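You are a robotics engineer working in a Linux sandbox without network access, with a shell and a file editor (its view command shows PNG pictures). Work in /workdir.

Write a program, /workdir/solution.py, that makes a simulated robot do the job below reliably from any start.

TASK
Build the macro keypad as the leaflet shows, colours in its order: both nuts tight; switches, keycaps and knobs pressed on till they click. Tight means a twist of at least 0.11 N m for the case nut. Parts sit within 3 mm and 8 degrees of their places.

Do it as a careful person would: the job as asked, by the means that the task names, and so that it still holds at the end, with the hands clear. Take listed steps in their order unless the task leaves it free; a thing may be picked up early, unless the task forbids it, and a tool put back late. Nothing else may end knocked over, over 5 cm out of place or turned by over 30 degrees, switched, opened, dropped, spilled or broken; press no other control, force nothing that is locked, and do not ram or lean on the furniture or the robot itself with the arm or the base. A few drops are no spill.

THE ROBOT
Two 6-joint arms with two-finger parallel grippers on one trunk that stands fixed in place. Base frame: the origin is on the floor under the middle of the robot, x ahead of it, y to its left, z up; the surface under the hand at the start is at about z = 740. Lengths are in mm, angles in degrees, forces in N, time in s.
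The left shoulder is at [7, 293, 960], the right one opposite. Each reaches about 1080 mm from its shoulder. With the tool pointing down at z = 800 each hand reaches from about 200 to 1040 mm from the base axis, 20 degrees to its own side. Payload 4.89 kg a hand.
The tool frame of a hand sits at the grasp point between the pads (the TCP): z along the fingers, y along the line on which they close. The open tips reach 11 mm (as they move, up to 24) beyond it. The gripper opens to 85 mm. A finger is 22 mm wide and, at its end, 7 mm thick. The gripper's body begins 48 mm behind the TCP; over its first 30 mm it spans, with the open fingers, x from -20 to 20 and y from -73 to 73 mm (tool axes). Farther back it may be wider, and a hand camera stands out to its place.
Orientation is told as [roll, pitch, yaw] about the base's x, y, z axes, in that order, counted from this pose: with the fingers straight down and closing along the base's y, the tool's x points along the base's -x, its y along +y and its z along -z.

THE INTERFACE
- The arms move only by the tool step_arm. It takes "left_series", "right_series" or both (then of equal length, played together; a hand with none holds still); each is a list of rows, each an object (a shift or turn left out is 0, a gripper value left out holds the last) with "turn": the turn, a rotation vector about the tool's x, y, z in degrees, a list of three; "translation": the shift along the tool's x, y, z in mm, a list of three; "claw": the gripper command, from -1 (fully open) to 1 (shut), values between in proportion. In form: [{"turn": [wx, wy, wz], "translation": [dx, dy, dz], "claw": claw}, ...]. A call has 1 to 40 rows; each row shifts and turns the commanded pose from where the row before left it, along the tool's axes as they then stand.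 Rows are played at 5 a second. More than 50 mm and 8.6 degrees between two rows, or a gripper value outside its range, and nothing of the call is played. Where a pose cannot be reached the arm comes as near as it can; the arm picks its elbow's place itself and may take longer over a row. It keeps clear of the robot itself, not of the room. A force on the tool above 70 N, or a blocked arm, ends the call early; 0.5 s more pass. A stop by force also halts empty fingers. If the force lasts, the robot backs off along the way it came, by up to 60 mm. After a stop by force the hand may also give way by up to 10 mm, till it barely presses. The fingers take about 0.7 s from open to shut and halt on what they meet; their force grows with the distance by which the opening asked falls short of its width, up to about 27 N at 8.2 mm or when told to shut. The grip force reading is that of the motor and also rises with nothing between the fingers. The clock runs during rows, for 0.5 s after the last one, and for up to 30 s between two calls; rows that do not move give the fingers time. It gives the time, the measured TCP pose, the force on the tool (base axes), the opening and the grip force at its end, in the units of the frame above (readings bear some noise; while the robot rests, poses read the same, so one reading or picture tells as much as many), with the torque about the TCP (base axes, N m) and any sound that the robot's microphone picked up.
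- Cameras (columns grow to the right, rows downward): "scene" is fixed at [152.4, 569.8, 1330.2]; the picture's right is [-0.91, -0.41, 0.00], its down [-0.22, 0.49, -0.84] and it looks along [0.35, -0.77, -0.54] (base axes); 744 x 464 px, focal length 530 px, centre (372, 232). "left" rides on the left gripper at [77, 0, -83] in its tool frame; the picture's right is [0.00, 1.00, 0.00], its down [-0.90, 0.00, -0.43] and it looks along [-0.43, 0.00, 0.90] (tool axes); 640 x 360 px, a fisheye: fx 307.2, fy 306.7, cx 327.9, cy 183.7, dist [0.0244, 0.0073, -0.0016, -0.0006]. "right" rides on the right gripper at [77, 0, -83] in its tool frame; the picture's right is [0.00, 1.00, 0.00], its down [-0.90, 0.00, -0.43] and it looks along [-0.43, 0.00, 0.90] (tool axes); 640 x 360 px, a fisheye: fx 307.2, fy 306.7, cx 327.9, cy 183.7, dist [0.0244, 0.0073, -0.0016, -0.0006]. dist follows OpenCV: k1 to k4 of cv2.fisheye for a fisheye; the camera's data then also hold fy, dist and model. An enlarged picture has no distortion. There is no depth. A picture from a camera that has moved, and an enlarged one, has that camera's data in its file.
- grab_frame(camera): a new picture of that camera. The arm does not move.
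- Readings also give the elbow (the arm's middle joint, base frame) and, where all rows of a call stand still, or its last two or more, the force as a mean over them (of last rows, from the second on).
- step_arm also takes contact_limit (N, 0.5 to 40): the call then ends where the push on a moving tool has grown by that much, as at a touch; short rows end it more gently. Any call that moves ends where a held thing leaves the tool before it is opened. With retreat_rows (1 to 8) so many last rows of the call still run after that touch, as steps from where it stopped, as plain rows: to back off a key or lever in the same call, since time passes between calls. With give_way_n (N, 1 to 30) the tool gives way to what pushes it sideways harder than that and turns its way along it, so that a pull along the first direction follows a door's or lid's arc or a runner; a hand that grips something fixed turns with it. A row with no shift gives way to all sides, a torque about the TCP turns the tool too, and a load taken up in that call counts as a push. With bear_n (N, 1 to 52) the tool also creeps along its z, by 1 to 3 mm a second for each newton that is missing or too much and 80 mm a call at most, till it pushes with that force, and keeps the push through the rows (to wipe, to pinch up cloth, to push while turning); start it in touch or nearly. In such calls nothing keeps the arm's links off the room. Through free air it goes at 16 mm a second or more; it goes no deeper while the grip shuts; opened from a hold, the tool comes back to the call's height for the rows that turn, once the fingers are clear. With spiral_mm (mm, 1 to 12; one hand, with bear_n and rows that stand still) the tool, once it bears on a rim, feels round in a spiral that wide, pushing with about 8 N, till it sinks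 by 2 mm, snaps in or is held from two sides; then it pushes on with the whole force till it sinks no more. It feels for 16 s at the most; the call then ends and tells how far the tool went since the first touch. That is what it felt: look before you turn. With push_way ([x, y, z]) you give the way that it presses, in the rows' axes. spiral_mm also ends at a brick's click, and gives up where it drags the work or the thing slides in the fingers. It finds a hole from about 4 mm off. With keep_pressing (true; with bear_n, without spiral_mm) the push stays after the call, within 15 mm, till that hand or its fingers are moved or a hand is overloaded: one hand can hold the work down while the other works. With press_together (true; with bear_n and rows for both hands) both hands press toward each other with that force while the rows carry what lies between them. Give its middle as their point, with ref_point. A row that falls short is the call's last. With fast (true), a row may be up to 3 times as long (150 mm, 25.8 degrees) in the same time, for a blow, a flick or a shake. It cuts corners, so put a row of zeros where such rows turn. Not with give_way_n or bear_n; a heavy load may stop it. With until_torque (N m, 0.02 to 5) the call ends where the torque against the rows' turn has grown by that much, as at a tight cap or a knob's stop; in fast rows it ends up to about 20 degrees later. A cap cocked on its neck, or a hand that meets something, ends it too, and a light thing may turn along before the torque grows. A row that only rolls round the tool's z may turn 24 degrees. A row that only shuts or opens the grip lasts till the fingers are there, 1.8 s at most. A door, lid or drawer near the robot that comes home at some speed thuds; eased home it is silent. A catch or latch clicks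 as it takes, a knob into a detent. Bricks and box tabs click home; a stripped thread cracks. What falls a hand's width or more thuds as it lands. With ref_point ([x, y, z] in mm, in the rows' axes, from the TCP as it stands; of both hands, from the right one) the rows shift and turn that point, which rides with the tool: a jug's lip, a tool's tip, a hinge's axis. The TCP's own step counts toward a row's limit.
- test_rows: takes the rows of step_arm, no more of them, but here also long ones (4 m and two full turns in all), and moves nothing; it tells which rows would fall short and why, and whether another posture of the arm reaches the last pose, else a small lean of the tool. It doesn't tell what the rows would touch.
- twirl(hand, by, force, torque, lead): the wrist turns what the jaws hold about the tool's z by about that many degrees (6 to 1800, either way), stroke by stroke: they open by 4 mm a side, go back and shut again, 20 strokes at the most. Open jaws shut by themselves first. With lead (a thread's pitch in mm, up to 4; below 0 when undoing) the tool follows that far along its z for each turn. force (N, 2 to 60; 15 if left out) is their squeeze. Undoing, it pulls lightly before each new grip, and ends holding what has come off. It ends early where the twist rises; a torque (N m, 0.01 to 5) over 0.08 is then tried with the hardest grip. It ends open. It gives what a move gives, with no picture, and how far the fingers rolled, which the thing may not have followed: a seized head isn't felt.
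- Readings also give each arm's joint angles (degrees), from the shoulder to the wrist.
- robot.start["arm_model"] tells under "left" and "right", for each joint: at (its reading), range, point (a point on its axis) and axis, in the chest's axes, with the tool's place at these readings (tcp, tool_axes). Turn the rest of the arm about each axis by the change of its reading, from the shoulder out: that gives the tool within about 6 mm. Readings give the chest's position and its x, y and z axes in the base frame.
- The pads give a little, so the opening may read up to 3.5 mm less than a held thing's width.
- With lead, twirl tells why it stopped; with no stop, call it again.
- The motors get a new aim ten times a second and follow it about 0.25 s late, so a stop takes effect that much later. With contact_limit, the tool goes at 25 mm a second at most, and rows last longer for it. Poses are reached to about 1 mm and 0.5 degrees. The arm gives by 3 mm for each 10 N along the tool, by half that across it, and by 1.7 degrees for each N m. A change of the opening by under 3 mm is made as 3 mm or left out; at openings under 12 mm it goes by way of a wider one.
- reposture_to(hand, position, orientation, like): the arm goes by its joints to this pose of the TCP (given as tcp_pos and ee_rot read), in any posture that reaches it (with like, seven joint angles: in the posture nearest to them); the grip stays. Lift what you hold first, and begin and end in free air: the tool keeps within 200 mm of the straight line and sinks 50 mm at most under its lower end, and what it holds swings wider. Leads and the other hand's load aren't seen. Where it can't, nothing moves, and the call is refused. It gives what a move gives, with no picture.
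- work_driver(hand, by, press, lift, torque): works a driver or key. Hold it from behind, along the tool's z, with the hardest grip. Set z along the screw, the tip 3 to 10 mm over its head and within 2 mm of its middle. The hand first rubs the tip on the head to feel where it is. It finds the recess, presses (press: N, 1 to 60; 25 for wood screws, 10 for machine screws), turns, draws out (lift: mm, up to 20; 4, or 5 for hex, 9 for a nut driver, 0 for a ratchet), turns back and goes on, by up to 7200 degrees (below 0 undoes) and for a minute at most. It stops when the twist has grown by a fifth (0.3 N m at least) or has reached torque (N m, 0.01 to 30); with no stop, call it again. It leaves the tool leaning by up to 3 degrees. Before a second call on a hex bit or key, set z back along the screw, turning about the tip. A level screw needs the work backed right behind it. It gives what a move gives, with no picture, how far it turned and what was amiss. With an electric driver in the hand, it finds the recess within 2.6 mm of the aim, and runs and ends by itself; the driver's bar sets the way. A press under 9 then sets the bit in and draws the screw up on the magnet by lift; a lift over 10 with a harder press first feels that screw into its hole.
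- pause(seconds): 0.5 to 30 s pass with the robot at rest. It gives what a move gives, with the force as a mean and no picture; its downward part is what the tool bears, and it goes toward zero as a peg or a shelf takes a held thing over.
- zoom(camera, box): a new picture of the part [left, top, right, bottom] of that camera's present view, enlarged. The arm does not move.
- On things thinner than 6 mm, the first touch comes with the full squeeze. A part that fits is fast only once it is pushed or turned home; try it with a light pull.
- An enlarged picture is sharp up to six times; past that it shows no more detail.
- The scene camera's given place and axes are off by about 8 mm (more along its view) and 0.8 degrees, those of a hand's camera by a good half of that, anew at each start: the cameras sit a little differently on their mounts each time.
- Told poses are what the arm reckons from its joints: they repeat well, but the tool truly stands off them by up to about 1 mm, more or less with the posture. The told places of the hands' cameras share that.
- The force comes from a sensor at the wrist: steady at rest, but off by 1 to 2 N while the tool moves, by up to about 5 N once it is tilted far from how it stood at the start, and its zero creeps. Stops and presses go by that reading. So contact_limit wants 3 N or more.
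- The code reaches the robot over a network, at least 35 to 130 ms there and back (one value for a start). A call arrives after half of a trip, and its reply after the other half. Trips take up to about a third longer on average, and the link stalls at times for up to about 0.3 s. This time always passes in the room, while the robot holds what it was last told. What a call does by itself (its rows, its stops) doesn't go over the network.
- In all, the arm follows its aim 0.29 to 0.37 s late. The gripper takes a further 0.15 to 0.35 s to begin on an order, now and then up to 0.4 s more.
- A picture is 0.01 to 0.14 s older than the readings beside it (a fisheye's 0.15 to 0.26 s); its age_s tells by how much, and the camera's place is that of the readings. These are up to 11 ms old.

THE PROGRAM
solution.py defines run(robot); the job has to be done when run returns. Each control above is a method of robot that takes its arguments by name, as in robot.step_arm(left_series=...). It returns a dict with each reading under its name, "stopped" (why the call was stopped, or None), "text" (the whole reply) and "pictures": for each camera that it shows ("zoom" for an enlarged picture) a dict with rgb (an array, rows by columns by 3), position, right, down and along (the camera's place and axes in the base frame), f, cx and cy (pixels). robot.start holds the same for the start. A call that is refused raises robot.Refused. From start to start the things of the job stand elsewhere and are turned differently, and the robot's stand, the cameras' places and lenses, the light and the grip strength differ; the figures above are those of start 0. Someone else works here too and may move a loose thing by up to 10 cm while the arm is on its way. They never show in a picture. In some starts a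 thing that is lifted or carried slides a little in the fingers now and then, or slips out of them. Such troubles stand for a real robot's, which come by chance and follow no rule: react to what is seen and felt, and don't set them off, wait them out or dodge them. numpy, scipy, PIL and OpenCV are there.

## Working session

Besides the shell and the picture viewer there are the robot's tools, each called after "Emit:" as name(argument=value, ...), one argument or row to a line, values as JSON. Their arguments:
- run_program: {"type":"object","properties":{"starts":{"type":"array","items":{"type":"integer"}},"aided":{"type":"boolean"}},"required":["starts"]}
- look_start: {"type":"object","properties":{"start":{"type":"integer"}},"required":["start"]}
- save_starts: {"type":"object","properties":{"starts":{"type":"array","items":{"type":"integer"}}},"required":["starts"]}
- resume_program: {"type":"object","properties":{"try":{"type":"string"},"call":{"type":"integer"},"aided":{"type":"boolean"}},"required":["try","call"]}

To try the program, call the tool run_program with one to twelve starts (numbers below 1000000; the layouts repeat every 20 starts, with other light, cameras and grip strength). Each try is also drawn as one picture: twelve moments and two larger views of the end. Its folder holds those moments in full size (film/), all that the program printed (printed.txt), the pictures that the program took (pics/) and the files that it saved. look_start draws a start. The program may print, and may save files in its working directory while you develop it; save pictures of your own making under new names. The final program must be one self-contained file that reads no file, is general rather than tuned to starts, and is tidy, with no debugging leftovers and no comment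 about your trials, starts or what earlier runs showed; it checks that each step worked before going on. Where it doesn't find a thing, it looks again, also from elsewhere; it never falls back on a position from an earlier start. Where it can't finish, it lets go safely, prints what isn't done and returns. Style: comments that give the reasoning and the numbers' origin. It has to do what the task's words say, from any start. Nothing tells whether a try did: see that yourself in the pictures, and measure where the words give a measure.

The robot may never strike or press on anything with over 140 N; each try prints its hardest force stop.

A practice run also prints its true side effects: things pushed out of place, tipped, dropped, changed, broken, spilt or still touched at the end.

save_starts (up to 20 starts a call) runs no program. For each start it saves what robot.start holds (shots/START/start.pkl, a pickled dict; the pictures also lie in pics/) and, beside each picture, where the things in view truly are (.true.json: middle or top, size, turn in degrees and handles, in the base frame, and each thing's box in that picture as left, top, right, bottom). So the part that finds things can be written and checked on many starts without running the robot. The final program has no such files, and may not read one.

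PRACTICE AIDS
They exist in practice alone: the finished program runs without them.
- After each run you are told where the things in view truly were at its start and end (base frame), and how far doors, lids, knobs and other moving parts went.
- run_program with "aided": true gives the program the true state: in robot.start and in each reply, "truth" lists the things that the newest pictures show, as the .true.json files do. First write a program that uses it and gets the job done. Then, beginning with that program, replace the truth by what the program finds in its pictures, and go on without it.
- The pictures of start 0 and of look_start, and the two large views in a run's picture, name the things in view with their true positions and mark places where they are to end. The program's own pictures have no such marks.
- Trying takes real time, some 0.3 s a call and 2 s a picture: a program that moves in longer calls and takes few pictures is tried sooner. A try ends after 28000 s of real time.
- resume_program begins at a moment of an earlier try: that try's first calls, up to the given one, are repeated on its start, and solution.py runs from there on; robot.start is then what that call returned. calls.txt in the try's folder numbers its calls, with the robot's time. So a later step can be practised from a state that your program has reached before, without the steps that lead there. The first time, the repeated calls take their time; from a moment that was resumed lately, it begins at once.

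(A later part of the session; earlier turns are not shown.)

```bash
cd /workdir; cat src/40_hand.py src/50_bench.py
```

```text
# ---------------------------------------------------------------------------------------------
# A hand: its form, its reach, its moves and its camera. The gripper's sizes were measured in
# pictures of it; the arm's come from robot.start["arm_model"].
# ---------------------------------------------------------------------------------------------

FULL_WIDTH = 85.2
CAMERA_TILT = 25.5
MOUNT = Pose([76.8, 0, -83.1], turn(Y * -CAMERA_TILT) @ turn(Z * 90))  # the camera in the tool frame, as told
ARM_BASE = np.array([60, 420, 0])  # the left arm's, from the chest
ARM_OFFSET, ARM_LENGTH, WRIST_LINK, TOOL_LENGTH, WRIST_RADIUS = 134, 817, 100, 242, 55


def tip_depth(width):
    """How far the tips reach beyond the TCP: they swing on links of 57.5 mm."""
    return np.sqrt(57.49 ** 2 - (width / 2 - 5.7) ** 2) - 33


@functools.lru_cache(None)
def fingers(width):
    """The fingers' shape in the tool frame, at an opening in whole mm."""
    tip, solids = tip_depth(width), []
    for side in (1, -1):
        def y(*beyond):
            return side * (width / 2 + np.array(beyond))
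        pad = box((-11, 11), y(0, 6.5), (tip, tip - 37))
        holder = [box((-7.5, 7.5), y(6.5, 11), [tip - 6.5]), box((-7.5, 7.5), y(6.5, 13), (tip - 12, tip - 40))]
        links = [box((-14, 14), y(0, 13), [tip - 37]), box((-14, 14), y(0, 30), (tip - 47, tip - 55)),
                 box((-20, 20), (side * 10, side * 73), (-62, -72))]
        solids += [[pad], holder, links]
    return Shape(solids)


@functools.lru_cache(None)
def gripper(width):
    """The fingers with all that is behind them."""
    body = [box((-20, 20), (-37, 37), [-60]), circle(37.5, -100), circle(40, -190)]
    plug = box((-54, -30), (-18, 18), (-85, -122))
    camera = [box([x], (-15, 15), [z]) for x, z in ((89, -85), (99, -106), (63, -94), (73, -120))]
    return Shape([[solid] for solid in fingers(width).solids] + [body, [plug], camera])


def finger_edges(width):
    """Points on the pads' outline as the hand's camera sees it.

    Gives them with the outline's direction and with the direction away from the black gripper.
    """
    tip, lines = tip_depth(width), []
    for s in (1, -1):
        y = s * (width / 2 + 0.02)
        lines += [((11, y + s * 1.5, tip - 3.17), (11, y + s * 5.5, tip - 3.17), Z, 5),
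                  ((11, y + s * 6.48, tip - 4), (11, y + s * 6.48, tip - 7), s * Y, 3),
                  ((6, y, tip + 0.35), (-6, y, tip + 0.35), -s * Y, 6),
                  ((-11, y, tip - 6), (-11, y, tip - 34), -s * Y, 14),
                  ((-11, y + s * 0.8, tip - 37), (-11, y + s * 2.2, tip - 37), -Z, 3)]
    rows = [(point, unit(np.subtract(b, a)), out) for a, b, out, count in lines for point in np.linspace(a, b, count)]
    return [np.array(column) for column in zip(*rows)]


def fit_mount(views, widths):
    """Where the camera truly sits, from pictures of the fingers, and the share of edges met."""
    def mount(x):
        return MOUNT * Pose(x[:3], turn(x[3:]))

    def seen(view, x):
        return View(None, view.f, view.centre, mount(x))

    def outward(view, x, points, directions, out):
        uv, normal = seen(view, x).normals(points, directions)
        return uv, normal * np.sign(((seen(view, x).project(points + 0.1 * out) - uv) * normal).sum(1))[:, None]

    models = [finger_edges(width) for width in widths]
    greys = [view.rgb.mean(2).astype(np.float32) for view in views]
    # First every shift of up to 13 mm, for the most steps from dark to bright across the outline.
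    shifts, score = box(*[np.arange(-13, 14.0)] * 3), 0
    for view, grey, model in zip(views, greys, models):
        normal = outward(view, np.zeros(6), *model)[1]
        uv = seen(view, np.zeros(6)).project(model[0] - (shifts @ MOUNT.R.T)[:, None])
        image = cv2.GaussianBlur(np.log(grey + 10), (0, 0), 2)
        score = score + np.clip(sample(image, uv + 3 * normal) - sample(image, uv - 3 * normal), -0.5, 0.5).sum(1)
    x = np.r_[shifts[np.argmax(score)], 0, 0, 0]
    for span in (7, 4, 2.5):
        found = []
        for view, grey, model in zip(views, greys, models):
            uv, normal = outward(view, x, *model)
            k = np.arange(-span - 1, span + 1.01, 0.5)
            profile = sample(cv2.GaussianBlur(grey, (0, 0), 1), uv[:, None] + normal[:, None] * k[:, None])
            rise = profile[:, 2:] - profile[:, :-2]
            best = np.clip(np.argmax(rise, 1), 1, rise.shape[1] - 2)
            offset, height, peaked = peak_of(rise, best)
            found.append((uv + normal * (k[best + 1] + 0.5 * offset)[:, None], normal, peaked & (height > 3)))

        def errors(x):
            return np.concatenate([((seen(view, x).project(model[0]) - uv) * normal).sum(1) * good
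                                   for view, model, (uv, normal, good) in zip(views, models, found)] + [0.3 * x[3:]])
        x = least_squares(errors, x, loss="cauchy", f_scale=span / 8).x
    met = (np.abs(errors(x)[:-3]) < 0.7) & np.concatenate([good for _, _, good in found])
    # The fingers' sizes fix the fit only up to a constant; this one makes views from all sides agree.
    return mount(x + [0, -0.15, -0.7, -0.12, 0, 0]), met.mean()


class Hand:
    def __init__(self, robot, side):
        self.robot, self.side, self.sign = robot, side, 1 if side == "left" else -1
        self.base = robot.start["chest position"] + ARM_BASE * [1, self.sign, 1]
        self.mount, self.white = MOUNT, np.ones(3)
        self.thing = self.hold = None  # what it holds, and that thing's pose in the tool frame
        self.grip_width = self.clicks = 0
        self.read(robot.start)
        self.aim = self.pose  # the commanded pose, from which the next row goes on

    def read(self, reply):
        self.stopped = reply.get("stopped") or ""
        self.clicks += any(sound in reply.get("text", "").partition("heard")[2] for sound in ("snap", "click"))
        turned = Rotation.from_euler("xyz", reply[self.side + "_ee_rot"], degrees=True).as_matrix()
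        self.pose = Pose(reply[self.side + "_tcp_pos"], turned @ DOWN)
        self.width = reply[self.side + "_width"]
        self.force = np.array(reply[self.side + "_force"])

    # Reach

    def arm_axes(self, p, z):
        """The wrist's centre, the arm's sideways axis and the axis of the wrist's middle joint."""
        wrist = p - TOOL_LENGTH * z
        out = wrist - self.base
        heading = np.arctan2(out[1], out[0]) + self.sign * np.arcsin(min(1, ARM_OFFSET / np.hypot(*out[:2])))
        across = np.array([-np.sin(heading), np.cos(heading), 0])
        return wrist, across, unit(np.cross(z, across))

    def unrolled(self, p, z):
        """The tool's axes with the last joint at zero."""
        x = -self.arm_axes(p, z)[2]
        return np.c_[x, np.cross(z, x), z]

    def roll(self, pose):
        return Pose(R=self.unrolled(pose.p, pose.R[:, 2]).T @ pose.R).yaw

    def wrist_points(self, pose):
        wrist, across, middle = self.arm_axes(pose.p, pose.R[:, 2])
        inner = wrist - WRIST_LINK * middle
        return np.array([wrist, inner, inner + self.sign * ARM_OFFSET * across])

    def reaches(self, pose):
        """With some way left to the stretched arm, the straight wrist and the roll's end at 175."""
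        across = self.arm_axes(pose.p, pose.R[:, 2])[1]
        stretch = np.linalg.norm(self.wrist_points(pose)[2] - self.base)
        return 200 < stretch < ARM_LENGTH - 10 and abs(pose.R[:, 2] @ across) < 0.93 and abs(self.roll(pose)) < 168

    # Moves

    def way(self, start, goal, step=45):
        """Poses along a straight line, one for each row. The roll never goes round its far end."""
        tilt = turn_vector(turn_onto(start.R[:, 2], goal.R[:, 2]))
        first, last = self.roll(start), self.roll(goal)
        count = max(1, int(np.ceil(np.linalg.norm(goal.p - start.p) / step)))
        while True:
            poses = []
            for t in np.arange(1, count + 1) / count:
                p, z = start.p + t * (goal.p - start.p), turn(t * tilt) @ start.R[:, 2]
                poses.append(Pose(p, self.unrolled(p, z) @ turn(Z * (first + t * (last - first)))))
            largest = max(np.linalg.norm(turn_vector(a.R.T @ b.R)) for a, b in zip([start] + poses, poses))
            if largest < 8.3:
                return poses
            count = max(count + 1, int(count * largest / 8.3))

    def rows(self, poses, width=None):
        rows = []
        for pose in poses:
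            step = self.aim.inverse() * pose
            rows.append({"translation": step.p.tolist(), "turn": turn_vector(step.R).tolist()})
            self.aim = pose
        if width is not None:  # the opening is nearly linear in the command; these points are measured
            rows[0]["claw"] = float(np.interp(width, (0, 17.2, 30.4, 42.4, 64.3, FULL_WIDTH),
                                              (1, 0.6, 0.3, 0, -0.5, -1)))
        return rows

    def settle(self):
        """Keeps the aim true to where the arm says that it is."""
        off, turned = self.pose.p - self.aim.p, turn_vector(self.pose.R @ self.aim.R.T)
        if np.linalg.norm(off) > 2.5 or np.linalg.norm(turned) > 1:
            self.aim = self.pose
        elif np.linalg.norm(self.force) < 3:  # the arm scatters by 0.3 mm, so only a share is taken over
            self.aim = Pose(self.aim.p + 0.4 * off, turn(0.4 * turned) @ self.aim.R)

    def call(self, control, **arguments):
        try:
            return getattr(self.robot, control)(**arguments)
        except self.robot.Refused as refusal:
            self.aim = self.pose
            raise Trouble(f"{control} was refused: {refusal}")

    def play(self, rows, **options):
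        self.read(self.call("step_arm", **{self.side + "_series": rows}, **options))
        if "the measured one" in self.stopped:
            self.aim = self.pose
        elif self.stopped or "bear_n" in options:  # the aim ends as far along the tool as it got
            self.aim = self.aim.shifted(self.aim.R[:, 2] * (self.aim.inverse()(self.pose.p))[2])
        self.settle()
        if self.thing and self.width < self.grip_width - 3:
            thing, self.thing = self.thing, None
            self.set_width(0)
            if self.width < 1.5:
                raise Trouble(f"the {thing} left the fingers")
            self.thing, self.grip_width = thing, self.width
            raise Trouble(f"the {thing} has turned in the fingers")

    def follow(self, poses, width=None):
        """Goes through free air; the last rows stand still, so that the arm catches up."""
        poses, stops = poses + 2 * poses[-1:], 0
        while poses:
            leg, poses = poses[:40], poses[40:]
            self.play(self.rows(leg, width))
            if self.stopped:
                stops += 1
                if "left the tool" not in self.stopped or stops > 2:
                    raise Trouble(f"the {self.side} arm was stopped: {self.stopped}")
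                # Something came free that only touched the fingers, or what is held is still there.
                k = np.argmin([np.linalg.norm(pose.p - self.pose.p) for pose in leg])
                poses = self.way(self.aim, leg[k]) + leg[k:] + poses

    def move(self, goal, width=None, step=45):
        self.follow(self.way(self.aim, goal, step), width)

    def feel_to(self, goal, step):
        """Goes slowly along the tool and stops at a touch. Gives the way that is left.

        A jolt of the arm or some rubbing stops it too, but then it gets farther at the next go.
        """
        left = np.inf
        for _ in range(6):
            self.play(self.rows(self.way(self.aim, goal, step) + [goal]), contact_limit=5)
            before, left = left, self.way_to(goal)
            if not self.stopped or left < 2 or before - left < 1:
                break
        return left

    def way_to(self, goal):
        """How far ahead of the tool a pose lies."""
        return float(self.pose.inverse()(goal.p)[2])

    def press(self, force):
        """Pushes along the tool for a second."""
        self.play([{}] * 5, bear_n=force)

    def set_width(self, width):
        self.play(self.rows([self.aim], width))
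        if self.stopped:  # a rebound of the fingers counts as a loss and ends the call
            self.play(self.rows([self.aim], width))

    def let_go(self, gap):
        self.thing = None
        self.set_width(min(FULL_WIDTH, self.width + 2 * gap))

    # Camera

    def zoom(self, u, v, half):
        """Enlarges a square of the camera's frame, as near to a pixel as the frame allows."""
        u, v = np.clip((u, v), half, (640 - half, 360 - half)).tolist()
        picture = self.call("zoom", camera=self.side, box=[u - half, v - half, u + half, v + half])["pictures"]["zoom"]
        blockers = [(fingers(round(self.width)), self.pose)]
        if self.thing:
            blockers.append((self.thing.kind, self.pose * self.hold))
        # The tool's reading is steadier than the camera's told place. Pixel centres lie at halves.
        return View(np.float32(picture["rgb"] / self.white), picture["f"],
                    (picture["cx"] - 0.5, picture["cy"] - 0.5), self.pose * self.mount, blockers)

    def look(self, point, size):
        """An enlarged picture about `size` mm wide around a point."""
        ray = (self.pose * self.mount).inverse()(point)
        off_axis = np.radians(angle(ray, Z))
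        uv = np.array([327.9, 183.7]) + 307 * off_axis * (1 + 0.0244 * off_axis ** 2) * unit(ray[:2])
        return self.zoom(*uv, min(179, round(307 * np.arctan(size / 2 / np.linalg.norm(ray)))))

    def calibrate(self):
        """Finds the camera's true place from the fingers; they need a bright ground behind them."""
        views, widths = [], []
        for width in (FULL_WIDTH, 42.4):
            self.set_width(width)
            views.append(self.zoom(328, 290, 160))
            widths.append(self.width)
        self.mount, met = fit_mount(views, widths)
        return met


# ---------------------------------------------------------------------------------------------
# The bench: what is known to lie where, and how much room there is.
# ---------------------------------------------------------------------------------------------

# The points, 1 mm apart in the case's frame, at which pictures of the keypad are compared.
KEYPAD_FIELD = np.dstack([*np.mgrid[-42:43, -140:141], np.full((85, 281), PLATE_TOP + 8)])


class Bench:
    def __init__(self):
        self.keypad = Thing(CASE, Pose())  # the case with all that is in it, as one thing
        self.face = CASE  # what shows on top of it, which is what the next part has to meet
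        self.built = []  # the parts that are in place, with their poses in the case's frame
        self.things = []  # the loose parts
        self.missing = []  # the names of the small parts that the survey didn't find
        self.phantoms = []  # things of a survey that a close look didn't find
        self.uncovered = False  # whether something that lay on other things was lifted since the survey
        self.mat = self.leaflet = None
        self.map = self.clutter = None  # an overhead picture, and the depth (mm) inside other things

    def add_built(self, thing, seat):
        self.built.append(Thing(thing.kind, seat, thing.colour))
        self.keypad.kind = combined([Thing(CASE, Pose())] + self.built)
        on_top = [part for part in self.built if part.pose.p[2] >= PLATE_Z]
        self.face = combined([Thing(PINS, Pose())] + on_top) if on_top else self.keypad.kind

    # Reading the survey

    def read(self, views, middle):
        """Makes the list of things anew from survey pictures around a point; the last two are of the keypad."""
        def hide(shape, pose):
            for view in views + whole:
                view.blockers.append((shape, pose))

        former, self.things, self.uncovered, whole = self.things, [], False, []
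        self.map = Overhead(views, middle, (360, 500), MAT_Z + 8, 1.0)
        if self.mat is None:  # mat and leaflet stand square to the bench, the leaflet behind the mat
            square = np.arange(-8, 9.0)
            self.mat = find_large(MAT, views, middle, TABLE_Z, (130, 200), square)[0]
            self.leaflet = find_large(LEAFLET, views, self.mat((144 + 45, 0, 0)), TABLE_Z, (35, 120), square)[0]
        hide(LEAFLET, self.leaflet.shifted(X * 12))  # its pictures look like parts; its foot may touch one
        self.find_case(views, middle)
        rags = self.find_rags(views, middle)
        # Parts are found best with the keypad hidden, but one that has slipped may lie on it.
        whole, views = views, [view.behind(self.keypad.kind, self.keypad.pose) for view in views]
        for kind in (BOARD, PLATE, BATTERY, WEIGHT):
            if not any(part.kind is kind for part in self.built):
                found = self.find_part(kind, views, views, np.r_[middle[:2], MAT_Z + 5 * (kind is BOARD)], (320, 450))
                if found[1] < 0.42:
                    fallen = self.find_part(kind, whole[-2:], whole, self.keypad.pose.p + Z * 14, (70, 130))
                    stayed = [self.fit_part(kind, thing.pose, whole) for thing in former if thing.kind is kind]
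                    found = max(found, fallen, *stayed, key=lambda pair: pair[1])
                if found[1] > 0.28 + 0.1 * self.doubts(found[0]):
                    self.things.append(found[0])
                    hide(kind, found[0].pose)
        top = Overhead(whole[-2:], self.keypad.pose.p, (70, 160), MAT_Z + PLATE_TOP + 8, 1.0)
        guesses = [self.guesses_at(whole, top, spot) for spot in small_spots(top) if self.over_keypad(spot)]
        top = Overhead(views, middle, (360, 500), MAT_Z + 8, 1.0)
        self.share_out(guesses + [self.guesses_at(views, self.map, spot) for spot in small_spots(top)])
        self.find_clutter(top, rags)

    def find_case(self, views, middle):
        fits = [find_large(self.keypad.kind, views, middle, MAT_Z, (250, 350)),
                refine(self.keypad.kind, self.keypad.pose, views, FLAT, (3, 2, 1.5, 1))]
        pose, quality = max(fits, key=lambda fit: fit[1])
        if quality < 0.2:
            raise Trouble("the case can't be seen")
        # Its outline is the same both ways round. While it is empty its bright studs tell the way.
        ends = (pose, pose * Pose(R=turn(Z * 180)))
        if self.built:
            self.keypad.pose = min(ends, key=lambda end: abs(wrap(end.yaw - self.keypad.pose.yaw)))
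        else:
            studs = Shape(STUD_RODS)
            self.keypad.pose = min(ends, key=lambda end: paint_of(CASE, pixels_of(studs, end, views)).mean())

    def find_rags(self, views, middle):
        """Coloured patches wider than any part. They are kept out of the search for parts."""
        top = Overhead(views, middle, (360, 500), MAT_Z + 8, 1.0)
        patches = np.uint8(coloured(top.rgb, 0.3) & top.clear)
        cores = cv2.morphologyEx(patches, cv2.MORPH_OPEN, cv2.getStructuringElement(cv2.MORPH_ELLIPSE, (65, 65)))
        for outline in cv2.findContours(cores, cv2.RETR_EXTERNAL, cv2.CHAIN_APPROX_SIMPLE)[0]:
            rim = top.ground(cv2.approxPolyDP(cv2.convexHull(outline), 3, True)[:, 0], top.z)
            for view in views:
                view.blockers.append((Shape([[rim, rim - Z]]), Pose()))
        return cores > 0

    def find_part(self, kind, first_views, views, middle, reach):
        """A large part around a point, and the quality. Some of the views serve for the first guess."""
        if kind is PLATE:
            return self.fit_part(kind, find_holes(first_views, middle, reach), views)
        return self.fit_part(kind, find_large(kind, first_views, middle, middle[2], reach)[0], views)

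    def fit_part(self, kind, rough, views):
        pose, quality = fit_large(kind, rough, views, self.supports(rough(kind.middle)))
        return Thing(kind, pose), quality

    def guesses_at(self, views, top, spot):
        """For each small part that may lie at a spot: its score and the thing."""
        views = sorted((view for view in views if view.shows(spot + circle(12, 0)).mean() > 0.6),
                       key=lambda view: angle(view.camera.p - spot, Z))
        views = views[:1] + [view for view in views if np.linalg.norm(view.camera.p - views[0].camera.p) > 20][:1]
        guesses = {}
        for kind, bonus in likely_kinds(top, spot).items() if views else ():
            pose, score = fit_small(kind, views, spot, self.supports(spot))
            thing = Thing(kind, pose, cap_colour(pose, views) if kind is CAP else None)
            built = [Thing(part.kind, self.keypad.pose * part.pose) for part in self.built if part.kind is kind]
            if all(np.linalg.norm((part.middle - thing.middle)[:2]) > 8 for part in built):
                guesses[str(thing)] = (score + bonus - 0.25 * self.doubts(thing) - 0.2 * self.over_keypad(spot), thing)
        return guesses

    def doubts(self, thing):
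        """How often a close look has failed to find such a thing at its place."""
        return sum(other.kind is thing.kind and np.linalg.norm(other.middle - thing.middle) < 10
                   for other in self.phantoms)

    def share_out(self, guesses):
        """Gives each small part that is still wanted one of the spots, for the best sum of scores."""
        wanted = ["nut", "knob"] * 2 + ["switch"] * 6 + [f"{colour} cap" for colour in CAP_HUES]
        for thing in self.built:
            if thing.kind in SMALL:
                wanted.remove(str(thing))
        scores = np.array([[guess.get(name, (0, None))[0] for name in wanted] for guess in guesses])
        self.missing = list(wanted)
        for k, slot in zip(*linear_sum_assignment(-scores.reshape(len(guesses), len(wanted)))):
            if scores[k, slot] > 0.85:
                self.things.append(guesses[k][wanted[slot]][1])
                self.missing.remove(wanted[slot])

    def add_stray(self, name, before, after):
        """Takes the greatest change between two pictures of the keypad for a part that is missing."""
        colour, _, noun = name.rpartition(" ")
        kind = next(kind for kind in SMALL if kind.name == noun)
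        change = cv2.GaussianBlur(np.minimum(np.linalg.norm(after - before, axis=2), 3), (0, 0), 5)
        spots = self.keypad.pose(KEYPAD_FIELD)
        for thing in self.things + self.phantoms:
            change[np.linalg.norm((spots - thing.middle)[..., :2], axis=2) < 12] = 0
        spot = spots[np.unravel_index(change.argmax(), change.shape)]
        if change.max() > 1:  # the cameras' grain and the hand's scatter make up to 0.6
            self.things.append(Thing(kind, Pose(spot - kind.middle), colour or None))

    def find_clutter(self, top, rags):
        """Whatever else is coloured or dark, such as rags and the board's rests."""
        value = self.map.rgb.max(2)
        usual = cv2.medianBlur(np.uint8(np.clip(value, 0, 255)), 61)
        odd = (coloured(self.map.rgb, 0.35) | (value < 0.5 * usual)) & top.clear
        for thing in self.things:
            odd &= ~self.map.cover(thing.kind, thing.pose, 3 if thing.kind in (WEIGHT, BATTERY) else 6)
        odd = cv2.morphologyEx(np.uint8(odd), cv2.MORPH_OPEN, np.ones((6, 6))) | rags
        odd = cv2.morphologyEx(odd, cv2.MORPH_CLOSE, np.ones((9, 9)))
        self.clutter = cv2.distanceTransform(odd, cv2.DIST_L2, 5) - cv2.distanceTransform(1 - odd, cv2.DIST_L2, 5)

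    # Room

    def on_mat(self, points):
        """How far inside the mat's rim points are; negative outside."""
        return -(np.abs(self.mat.inverse()(points)[..., :2]) - MAT.points.max(0)[:2]).max(-1)

    def floors(self, point):
        """The heights on which something at this point may rest."""
        inside = self.on_mat(point)
        return [z for z, possible in ((MAT_Z, inside > -5), (TABLE_Z, inside < 5)) if possible]

    def over_keypad(self, point):
        return bool((np.abs(self.keypad.pose.inverse()(point)[:2]) < CASE.points.max(0)[:2] + 2).all())

    def supports(self, point):
        """Like floors, but on the keypad its levels: holes, plate, switches, caps; or pockets, tray, rim."""
        if not self.over_keypad(point):
            return self.floors(point)
        plate = any(part.kind is PLATE for part in self.built)
        return [MAT_Z + z for z in ((PLATE_Z + 1, PLATE_TOP, 32, 43.5) if plate else (POCKET_Z, BOARD_Z, PLATE_Z, RIM_Z))]

    def room(self, points, limit, without=None):
        """How near points come to anything rigid, up to a limit. The floor counts only if touched."""
        if points[:, 2].min() < TABLE_Z + 1:
            return -1.0
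        limit = (-self.on_mat(points[points[:, 2] < MAT_Z + 1])).min(initial=limit)
        for thing in [self.keypad, Thing(LEAFLET, self.leaflet)] + self.things:
            if thing is not without:
                limit = thing.kind.distance(thing.pose, points, limit)
        return limit

    def clutter_depth(self, points):
        """How far points reach into the clutter, taken as heaps as steep as a crumpled rag."""
        inside = sample(self.clutter, self.map.project(points)[:, None])[:, 0]
        heap = np.minimum(np.minimum(3 * (inside + 2), 11 + 0.8 * inside), 150)
        return float(np.minimum(inside + 2, TABLE_Z + heap - points[:, 2]).max())

    def lying_on(self, thing):
        """The loose things that cover some of this one."""
        above = np.vstack([thing.pose(thing.kind.cloud) + Z * lift for lift in (4, 8, 14)])
        return [other for other in self.things if other.middle[2] > thing.middle[2] + 3
                and other.kind.distance(other.pose, above, 2) < 1]

    def free_places(self, kind, R):
        """Poses with these axes in which a part lies flat and free, with the room that is left."""
        # No farther from the mat than the parts were laid out, so that the bench is there.
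        for spot in self.mat(box(np.arange(-270, 130, 15), np.arange(-330, 331, 15), [0])):
            floor = self.floors(spot)[0]
            pose = kind.resting(R, spot, floor)
            outline = pose(kind.cloud)
            inside = self.on_mat(outline)
            if (inside.min() > 6 or inside.max() < -10) and self.clutter_depth(outline * [1, 1, 0]) < -8:
                room = self.room(outline + 2 * Z, 25)
                if room > 7:
                    yield pose, room
```

```bash
cd /workdir; cat src/55_moving.py src/60_handling.py
```

```text
# ---------------------------------------------------------------------------------------------
# Getting about over the bench, and looking it over.
# ---------------------------------------------------------------------------------------------

TRAVEL_Z = 850  # the tips, and what they hold, then pass 35 mm over the tallest part
SURVEY_Z = 1050  # from here a picture shows 300 mm of the bench, and a part is 30 pixels wide
HOVER = 45  # this far back from a grasp the camera sees the part past the fingers
WRIST_BALL = (WRIST_RADIUS + 10) * unit(box(*[(-1, 0, 1)] * 3))


class Mover:
    def __init__(self, robot):
        self.robot, self.bench = robot, Bench()
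        self.hands = [Hand(robot, "left"), Hand(robot, "right")]

    def skin(self, hand, pose, width):
        """Points on the gripper and the wrist."""
        return np.vstack([pose(gripper(round(width)).cloud)] + [p + WRIST_BALL for p in hand.wrist_points(pose)])

    def raised(self, hand, pose, height):
        """The pose at that height at least, drawn toward the arm's base till it is in reach."""
        pose = pose.shifted(Z * max(0, height - pose.p[2]))
        inward = unit((hand.base - pose.p) * [1, 1, 0])
        return next((pose.shifted(inward * by) for by in range(0, 400, 10) if hand.reaches(pose.shifted(inward * by))),
                    pose)

    def is_free(self, hand, pose, width):
        """Whether hand and load keep a finger's breadth from everything."""
        points = self.skin(hand, pose, width)
        if hand.thing:
            points = np.vstack([points, (pose * hand.hold)(hand.thing.kind.cloud)])
        return points[:, 2].min() > MAT_Z + 12 and self.bench.room(points, 13) > 12 and self.bench.clutter_depth(points) < 0

    def travel(self, hand, goal, width=None):
        """To a pose in free air: straight if it is near, else up, across as low as is free, and down."""
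        self.make_way(hand)
        start, widest = hand.aim, max(hand.width, width or 0)
        near = np.linalg.norm(goal.p - start.p) < 120
        for height in [0] * int(near) + [TRAVEL_Z, 880, 920, 980]:
            first, last = (self.raised(hand, pose, height) for pose in (start, goal))
            if all(self.is_free(hand, pose, widest) for pose in hand.way(first, last, 25)):
                break
        poses = []
        for a, b in ((start, first), (first, last), (last, goal)):
            if np.linalg.norm(a.p - b.p) > 1 or b is last:
                poses += [a] * bool(poses) + hand.way(a, b)  # a still row keeps the corner square
        hand.follow(poses, width)

    def park(self, hand):
        rest = Pose([420, 500 * hand.sign, SURVEY_Z], DOWN)
        if np.linalg.norm(hand.aim.p - rest.p) > 10:
            self.go_high(hand, rest)

    def go_high(self, hand, goal, width=None):
        """Straight up to over the rags and the leaflet's middle first."""
        if hand.aim.p[2] < 920:
            hand.move(self.raised(hand, hand.aim, 980))
        hand.move(goal, width)

    def make_way(self, hand):
        for other in self.hands:
            if other is not hand:
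                self.park(other)

    def station(self, hand, camera):
        """The pose, fingers down, that brings the camera nearest to a point at the survey's height."""
        return self.raised(hand, Pose([camera[0] + MOUNT.p[0], camera[1], SURVEY_Z], DOWN), SURVEY_Z)

    def get_ready(self):
        """Finds the case, and the cameras' colour casts and true places."""
        views = []
        for x in (480, 640, 340):
            for hand in self.hands:
                self.go_high(hand, self.station(hand, (x, 190 * hand.sign - 50)))
                view = hand.zoom(328, 180, 179)
                if len(views) < 2:  # most of what it shows is grey
                    colours = view.rgb[::8, ::8].reshape(-1, 3) + 2
                    hand.white = np.median(colours / colours.mean(1, keepdims=True), axis=0)
                    view.rgb = np.float32(view.rgb / hand.white)
                views.append(view)
            self.bench.keypad.pose, quality = find_large(CASE, views, np.array([x + 160, -50, 0]), MAT_Z, (260, 400))
            if quality > 0.2:
                break
        else:
            raise Trouble("the case can't be seen")
        for hand in self.hands:
            # Pitched like this, the fingers stand out against the pale mat beside the case.
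            for x, y in ((-20, 210), (20, 250), (-60, 170)):
                place = self.bench.keypad.pose.p + [x, y * hand.sign, 0]
                self.go_high(hand, self.raised(hand, Pose(place, turn(Y * CAMERA_TILT) @ DOWN), 930))
                if hand.calibrate() > 0.65:
                    break
            else:
                raise Trouble(f"the {hand.side} camera doesn't show the fingers")

    def survey(self, attempt=0):
        """Looks over the whole bench in three rows, then at the keypad; each attempt from other places."""
        middle = self.bench.keypad.pose.p
        shift = [(0, 0), (45, 35), (-35, -35), (70, -25)][attempt % 4]
        views = []

        def look_from(hand, camera):
            self.go_high(hand, self.station(hand, camera), FULL_WIDTH)
            views.extend(hand.look(camera + [75, y, 0], 310) for y in (-105, 105))

        for x, hand in itertools.product((135, -35, -215), self.hands):
            look_from(hand, middle + np.r_[np.add((x, 195 * hand.sign), shift), 0])
        hand = self.hands[attempt % 2]
        self.make_way(hand)
        look_from(hand, middle - X * 55)
        self.bench.read(views, middle + X * 20)

    def picture_keypad(self, hand):
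        """The keypad in its own frame, always seen from the same place and so in the same light."""
        keypad = self.bench.keypad
        self.travel(hand, self.raised(hand, Pose(keypad.pose.p + [42, 0, 175], DOWN), TRAVEL_Z), 40)
        view = hand.look(keypad.middle, 340)
        pose = fit_keypad(self.bench.face, keypad.pose, [view], keypad.middle)[0]
        return sample(view.tone(2), view.project(pose(KEYPAD_FIELD)))

    def read_leaflet(self):
        """The order of the caps' colours. A reading counts if it names each colour once."""
        picture = self.bench.leaflet((23, -90, 39))
        for back, hand in itertools.product((120, 170, 220), reversed(self.hands)):
            self.make_way(hand)
            self.go_high(hand, self.station(hand, picture - X * back))
            colours = leaflet_colours(self.bench.leaflet, hand.look(picture, 240))
            if sorted(colours) == sorted(CAP_HUES):
                return colours
        raise Trouble("the leaflet can't be read")


# ---------------------------------------------------------------------------------------------
# Handling: choosing a grasp, looking closely, picking up, and setting a part down elsewhere.
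# A choice has a cost; one point is about as bad as losing a millimetre of room.
# ---------------------------------------------------------------------------------------------

class Grasp(NamedTuple):
    hand: Hand
    tool: Pose  # in the thing's frame
    width: float
    gap: float = 4  # on each side, before the fingers close


class Fitting(NamedTuple):
    """How a part is held on its way into the keypad, and what it meets there."""
    width: float
    tips: float  # how far above the part's foot the fingertips stay
    places: list  # where the fingers may take it, the best first
    yaws: tuple  # of the closing line, from the part's y
    rim: float  # the height above its seat at which it sticks if it misses
    stop: float  # the height above its seat at which lowering ends if it has gone in


MIDDLE, ASIDE = [(0, 0)], [(0, 0), (2.5, 0), (-2.5, 0)]  # a finger is wider than the key pitch
FITTINGS = {
    # The pockets leave no room for fingers: these two drop in from where the tips reach the tray.
    # Closing fingers rebound, and ride up over a wide part unless they overlap it by 6 mm or so.
    WEIGHT: Fitting(56, 3, [(x, 0) for x in (0, 5, -5)], (0,), 10.2, 7.6),
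    BATTERY: Fitting(46, 3, [(x, 0) for x in (0, 5, -5)], (0, 180), 10.2, 7.6),
    # The board fills the tray, so it is held by a shaft, with the pads bearing its long end.
    BOARD: Fitting(6, 11.1, SHAFTS, (0, 180), 17.8, 0.3),
    PLATE: Fitting(44, 2, [(0, y) for y in (0, 30, -30, 60, -60)], (90, -90), 16.2, 2.4),
    NUT: Fitting(17.8, 8, MIDDLE, (0,), 8.2, 6),
    SWITCH: Fitting(14, 9.8, ASIDE, (0,), 8, 1.6),
    CAP: Fitting(18, 1.5, ASIDE, (0,), 3.8, 2.1),
    KNOB: Fitting(19.6, 5, MIDDLE, (0,), 9.7, 1),
}


def likenesses(kind):
    """The turns after which a part is the same again."""
    return [Pose(R=turn(Z * yaw)) for yaw in range(0, 360, kind.period or 15)]


def upright_holds(kind):
    """(cost, tool pose in the part's frame) for the holds in which it can be built in."""
    fitting = FITTINGS[kind]
    return [(0.5 * k, Pose([*place, fitting.tips + tip_depth(fitting.width)], turn(Z * yaw) @ DOWN))
            for k, place in enumerate(fitting.places) for yaw in fitting.yaws]


def web_holds():
    """(cost, tool pose, width) for holds on the plate that need no room beside it.

    A corner of each finger reaches 5 mm into a key hole, and they close on the web between the two.
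    From its underside they lean with the camera low, which leaves them the way to turn it over.
    """
    web = np.r_[np.mean(KEYS[-2:], axis=0), 3]
    return [(10, face * Pose(web - R @ [-11 * side, 0, tip_depth(5)], R), 5)
            for face, side, lean in ((Pose(), 1, 44), (PLATE_FLIP, -1, -48))
            for R in (turn(Z * yaw) @ turn(Y * lean) @ DOWN for yaw in (0, 180))]


def any_holds(thing):
    """(cost, tool pose in the part's frame, width) for all holds on a part, however it lies."""
    kind, down = thing.kind, -thing.pose.R[2]
    closings = [turn(Z * yaw) @ Y for yaw in range(0, 360, 90 if kind.period else 10)] + [Z, -Z]
    for y in closings:
        if abs(y @ down) > (0.72 if kind.period or abs(y[2]) else 0.2):
            continue
        width = np.ptp(kind.points @ y)
        for lean in range(-35, 36, 7):
            z = turn(y * lean) @ unit(down - y * (y @ down))
            R = np.c_[np.cross(y, z), y, z]
            for beyond, aside in itertools.product((4.5, 2.5, 0.5), (0, 3, -3, 6, -6)):
                cost = 0.05 * angle(z, down) + 10 * abs(y @ down) + (4.5 - beyond) + 0.4 * abs(aside) + 5 * abs(y[2])
                if width < 70 and angle(z, down) < 48:
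                    yield cost, Pose(kind.middle + R @ [aside, 0, beyond - tip_depth(width)], R), width


def best_slant(kind, tool, width):
    """How far to slant the tool, camera up, so that a part in this hold is set down best.

    Gives a cost with it: most for each further regrasp, and some for what is left to gravity.
    """
    base = np.ptp(kind.solids[0][np.abs(kind.solids[0][:, 2]) < 0.1, 0]) / 2
    tipping = np.degrees(np.arctan(base / kind.middle[2]))  # from a greater tilt it falls onto its side
    options = []
    for slant in range(-28, 65, 4):  # past 64 degrees the gripper's plug meets the bench
        axes = turn(Y * slant) @ DOWN
        part = Pose(R=axes) * tool.inverse()
        spare = (fingers(round(width)).points @ axes[2]).min() - part(kind.points)[:, 2].min()
        if spare > 1.8:
            if part.tilt <= (0.6 * tipping if kind in SMALL else tipping - 5):
                options.append((0.2 * part.tilt + 0.03 * abs(slant), slant))
            elif kind in SMALL and 75 < part.tilt < 110:
                options.append((60 + 0.2 * abs(part.tilt - 88) + 0.03 * abs(slant), slant))
    return min(options, default=(np.inf, 0))


class Handler(Mover):
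    def __init__(self, robot):
        super().__init__(robot)
        self.misses = []  # for each grasp that failed: the tool's pose, and where the part lay

    def risk(self, hand, pose, width):
        """The cost of a tool pose and of the straight way into it; infinite if it can't be had."""
        if not (hand.reaches(pose) and hand.reaches(pose.back(HOVER + 15))):
            return np.inf
        points = self.skin(hand, pose, width)
        if pose.R[2, 2] > -0.97:
            points = np.vstack([points - pose.R[:, 2] * by for by in (0, 15, 30)])
        room = self.bench.room(points, 6)
        if room < 0.5:
            return np.inf
        repeats = sum(np.linalg.norm(miss.p - pose.p) < 8 and angle(miss.R[:, 2], pose.R[:, 2]) < 10
                      and abs(miss.R[:, 1] @ pose.R[:, 1]) > 0.93 for miss, _ in self.misses)
        across = max(0, -hand.sign * pose.p[1] - 150)  # far on the other side, the other hand does better
        return (12 / room + 0.5 * max(0, self.bench.clutter_depth(points) + 4) + 15 * repeats
                + 0.005 * abs(hand.roll(pose)) + 0.03 * across)

    def grasp_risk(self, thing, grasp):
        """With a little more for a long way or turn, so that the hand at work is kept."""
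        hand, pose = grasp.hand, thing.pose * grasp.tool
        effort = 0.005 * (np.linalg.norm(hand.aim.p - pose.p) + abs(hand.roll(pose) - hand.roll(hand.aim)))
        return self.risk(hand, pose, grasp.width + 2 * grasp.gap) + effort

    def plan_seat(self, kind, grasp, seat):
        """Of the like poses at a seat (in the case's frame), the one with most room, and its cost."""
        def risk(place):
            lifted = place.shifted(Z * FITTINGS[kind].stop * (kind not in SMALL))
            tool = self.bench.keypad.pose * lifted * grasp.tool
            return sum(self.risk(grasp.hand, tool, grasp.width + extra) for extra in (0, 6)) / 2
        return cheapest([(0, seat * like) for like in likenesses(kind)], risk)

    def plan_direct(self, thing, seat):
        """The best grasp that takes a part straight to its seat (or None), and its cost."""
        misses = sum(np.linalg.norm(place - thing.middle) < 15 for _, place in self.misses)
        if thing.pose.tilt > (3 if thing.kind in SMALL else 25) or self.bench.lying_on(thing) or misses % 3 == 2:
            return None, np.inf
        width, options = FITTINGS[thing.kind].width, []
        for hand, (cost, tool) in itertools.product(self.hands, upright_holds(thing.kind)):
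            cost += self.plan_seat(thing.kind, Grasp(hand, tool, width), seat)[1]
            options += [(cost, Grasp(hand, like * tool, width, gap)) for like in likenesses(thing.kind) for gap in (4, 2)]
        return cheapest(options, lambda grasp: self.grasp_risk(thing, grasp))

    def plan_look(self, thing):
        """A grasp of the air over a part, from before which it can be looked at."""
        options = []
        for hand, lean, yaw, lift in itertools.product(self.hands, (0, 25, 45), range(0, 360, 45), (0, 30, 60)):
            outward = turn(unit(np.cross(thing.middle - hand.base, Z)) * lean)  # a leaning tool reaches farther
            tool = Pose(thing.middle + Z * lift, outward @ turn(Z * yaw) @ DOWN)
            options.append((0.1 * lift + 0.3 * lean, Grasp(hand, thing.pose.inverse() * tool, 20)))
        grasp = cheapest(options, lambda grasp: self.grasp_risk(thing, grasp))[0]
        if grasp is None:
            raise Trouble(f"the {thing} is out of reach")
        return grasp

    def plan_relay(self, thing):
        """The best grasp for setting a part down elsewhere, upright if it can be (or None)."""
        kind = thing.kind
        holds = [] if kind is BOARD else web_holds() if kind is PLATE else list(any_holds(thing))
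        if thing.pose.tilt < 55:
            holds += [(cost, like * tool, FITTINGS[kind].width)
                      for cost, tool in upright_holds(kind) for like in likenesses(kind)]
        options = []
        for cost, tool, width in holds:
            if (thing.pose * tool)(fingers(round(width)).points)[:, 2].min() > TABLE_Z + 1:
                cost += best_slant(kind, tool, width)[0]
                options += [(cost, Grasp(hand, tool, width, gap)) for hand in self.hands for gap in (4, 2)]
        return cheapest(options, lambda grasp: self.grasp_risk(thing, grasp))[0]

    def plan_setting_down(self, thing, grasp, near):
        """A tool pose that sets the part down at a free place near a point, where both hands reach."""
        kind, hand = thing.kind, grasp.hand
        slant = best_slant(kind, grasp.tool, grasp.width)[1]
        axes = [turn(Z * yaw) @ turn(Y * slant) @ DOWN @ grasp.tool.R.T for yaw in range(0, 360, 30)]
        options = []
        if kind in SMALL:  # the room around it doesn't depend on its turn
            places = [(kind.resting(R, pose(kind.middle), pose.p[2]), room)
                      for pose, room in self.bench.free_places(kind, np.eye(3)) for R in axes]
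        else:
            places = [place for R in axes[::3] for place in self.bench.free_places(kind, R)]
        for pose, room in places:
            middle = pose(kind.middle)
            far = max(np.linalg.norm((middle - each.base)[:2]) for each in self.hands) > 860
            options.append((0.02 * np.linalg.norm(middle - near) + 150 / room + 10 * far, pose * grasp.tool))
        tool = cheapest(options, lambda tool: self.risk(hand, tool, grasp.width + 12))[0]
        if tool is None:
            raise Trouble(f"there is no free place for the {thing}")
        return tool

    # Looking closely

    def views_of(self, hand, kind, pose, size=None):
        ends = (-65, 65) if kind.radius > 100 else (0,)
        return [hand.look(pose(kind.middle + Y * y), size or min(170, 2 * kind.radius + 45)) for y in ends]

    def approach(self, thing, grasp):
        """Looks at a part from above and then from before the grasp, and fits its pose anew."""
        hand, width = grasp.hand, grasp.width + 2 * grasp.gap
        hover = (thing.pose * grasp.tool).back(HOVER)
        level = turn_onto(hover.R[:, 2], -Z) @ hover.R
        spot = thing.pose(grasp.tool.p * [1, 1, 0])
        stands = [(cost + 2 * (R is not level) + 0.05 * (z - TRAVEL_Z), Pose(spot, R) * Pose((x, y, spot[2] - z)))
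                  for cost, x, y in ((0, -55, 0), (2, -20, 65), (2, -20, -65))
                  for z in (TRAVEL_Z, 890, 940) for R in (level, hover.R)]
        above = cheapest(stands, lambda pose: 0 if hand.reaches(pose) and self.is_free(hand, pose, width) else np.inf)[0]
        views = []
        for pose in (above or self.raised(hand, hover, 940), hover):
            self.travel(hand, pose, width)
            views += self.views_of(hand, thing.kind, thing.pose)
        for view in views:
            view.blockers += [(other.kind, other.pose) for other in self.bench.things
                              if other is not thing and other.kind not in SMALL]
        self.measure(thing, views)

    def measure(self, thing, views):
        kind, floors = thing.kind, self.bench.supports(thing.middle)
        if kind in SMALL:
            pose, score = fit_small(kind, views, thing.middle, floors, closely=True)
            there = score > 1 and (kind is not CAP or cap_colour(pose, views) == thing.colour)
        else:
            pose, quality = fit_large(kind, thing.pose, views, floors)
            there = quality > 0.25
        if not there:
            self.bench.phantoms.append(thing)
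            raise Trouble(f"the {thing} isn't where it was")
        thing.pose = pose

    # Picking up and setting down

    def reach_for(self, thing, grasp):
        """Brings the open fingers round a part."""
        hand, goal = grasp.hand, thing.pose * grasp.tool
        self.travel(hand, goal.back(HOVER), grasp.width + 2 * grasp.gap)
        self.misses.append((goal, thing.middle))  # until it has worked
        if hand.feel_to(goal, 5) > 2:
            raise Trouble(f"the fingers touched something on their way to the {thing}")

    def pick(self, thing, grasp):
        hand, goal = grasp.hand, thing.pose * grasp.tool
        self.reach_for(thing, grasp)
        hand.set_width(0)
        if not -3.5 < hand.width - grasp.width < 2.5:  # the pads give by up to 3.5 mm
            trouble = Trouble(f"the fingers closed to {hand.width:.0f} mm at the {thing}")
            hand.set_width(max(hand.width + 6, grasp.width + 2 * grasp.gap))  # lest they lift what they caught
            raise trouble
        self.misses.pop()
        self.bench.things.remove(thing)
        self.bench.uncovered |= thing.kind is BOARD and thing.pose.p[2] > MAT_Z + 4
        hand.thing, hand.grip_width = thing, hand.width
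        off = goal.inverse()(hand.pose.p) * [1, 0, 1]  # along y the fingers have centred the part
        hand.hold = grasp.tool.inverse().shifted(-off)
        hand.move(hand.aim.shifted(Z * HOVER), step=20)

    def relay(self, thing):
        """Moves a part that was just looked at to a free place, or else the part next to it."""
        grasp = self.plan_relay(thing)
        if grasp is None:
            outline = thing.pose(thing.kind.cloud)
            gaps = [(other.kind.distance(other.pose, outline, 25), other) for other in self.bench.things if other is not thing]
            neighbour = cheapest([pair for pair in gaps if pair[0] < 25],
                                 lambda other: 0 if self.plan_relay(other) else np.inf)[0]
            if neighbour is None:
                raise Trouble(f"there is no room to take the {thing}")
            return self.move_aside(neighbour)
        tool = self.plan_setting_down(thing, grasp, thing.middle)
        self.pick(thing, grasp)
        self.set_down(grasp.hand, tool)

    def move_aside(self, thing):
        self.approach(thing, self.plan_relay(thing) or self.plan_look(thing))
        if self.plan_relay(thing) is None:
            raise Trouble(f"the {thing} is in the way, and there is no room to take it")
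        self.relay(thing)

    def set_down(self, hand, tool):
        thing = hand.thing
        self.travel(hand, tool.shifted(Z * HOVER))
        for height, step in ((8, 5), (-0.3, 2)):
            hand.feel_to(tool.shifted(Z * height), step)
        thing.pose = hand.pose * hand.hold
        hand.let_go(4 if thing.kind is PLATE else 6)  # the fingers may be in its holes
        self.bench.things.append(thing)
        if thing.kind is PLATE and thing.pose.tilt > 45:  # rising fingers would push it back over its edge
            hand.move(hand.aim.shifted(-25 * unit(hand.aim.R[:, 2] * [1, 1, 0])), step=3)
        hand.move(hand.aim.back(HOVER), step=20)
        if thing.pose.tilt < 75:  # it tips over its lowest edge onto its foot
            edge = min(thing.pose(thing.kind.points), key=lambda point: point[2])
            thing.pose = thing.pose.turned(turn_onto(thing.pose.R[:, 2], Z), edge)
            thing.pose = thing.kind.resting(thing.pose.R, thing.middle, self.bench.floors(thing.middle)[0])
```

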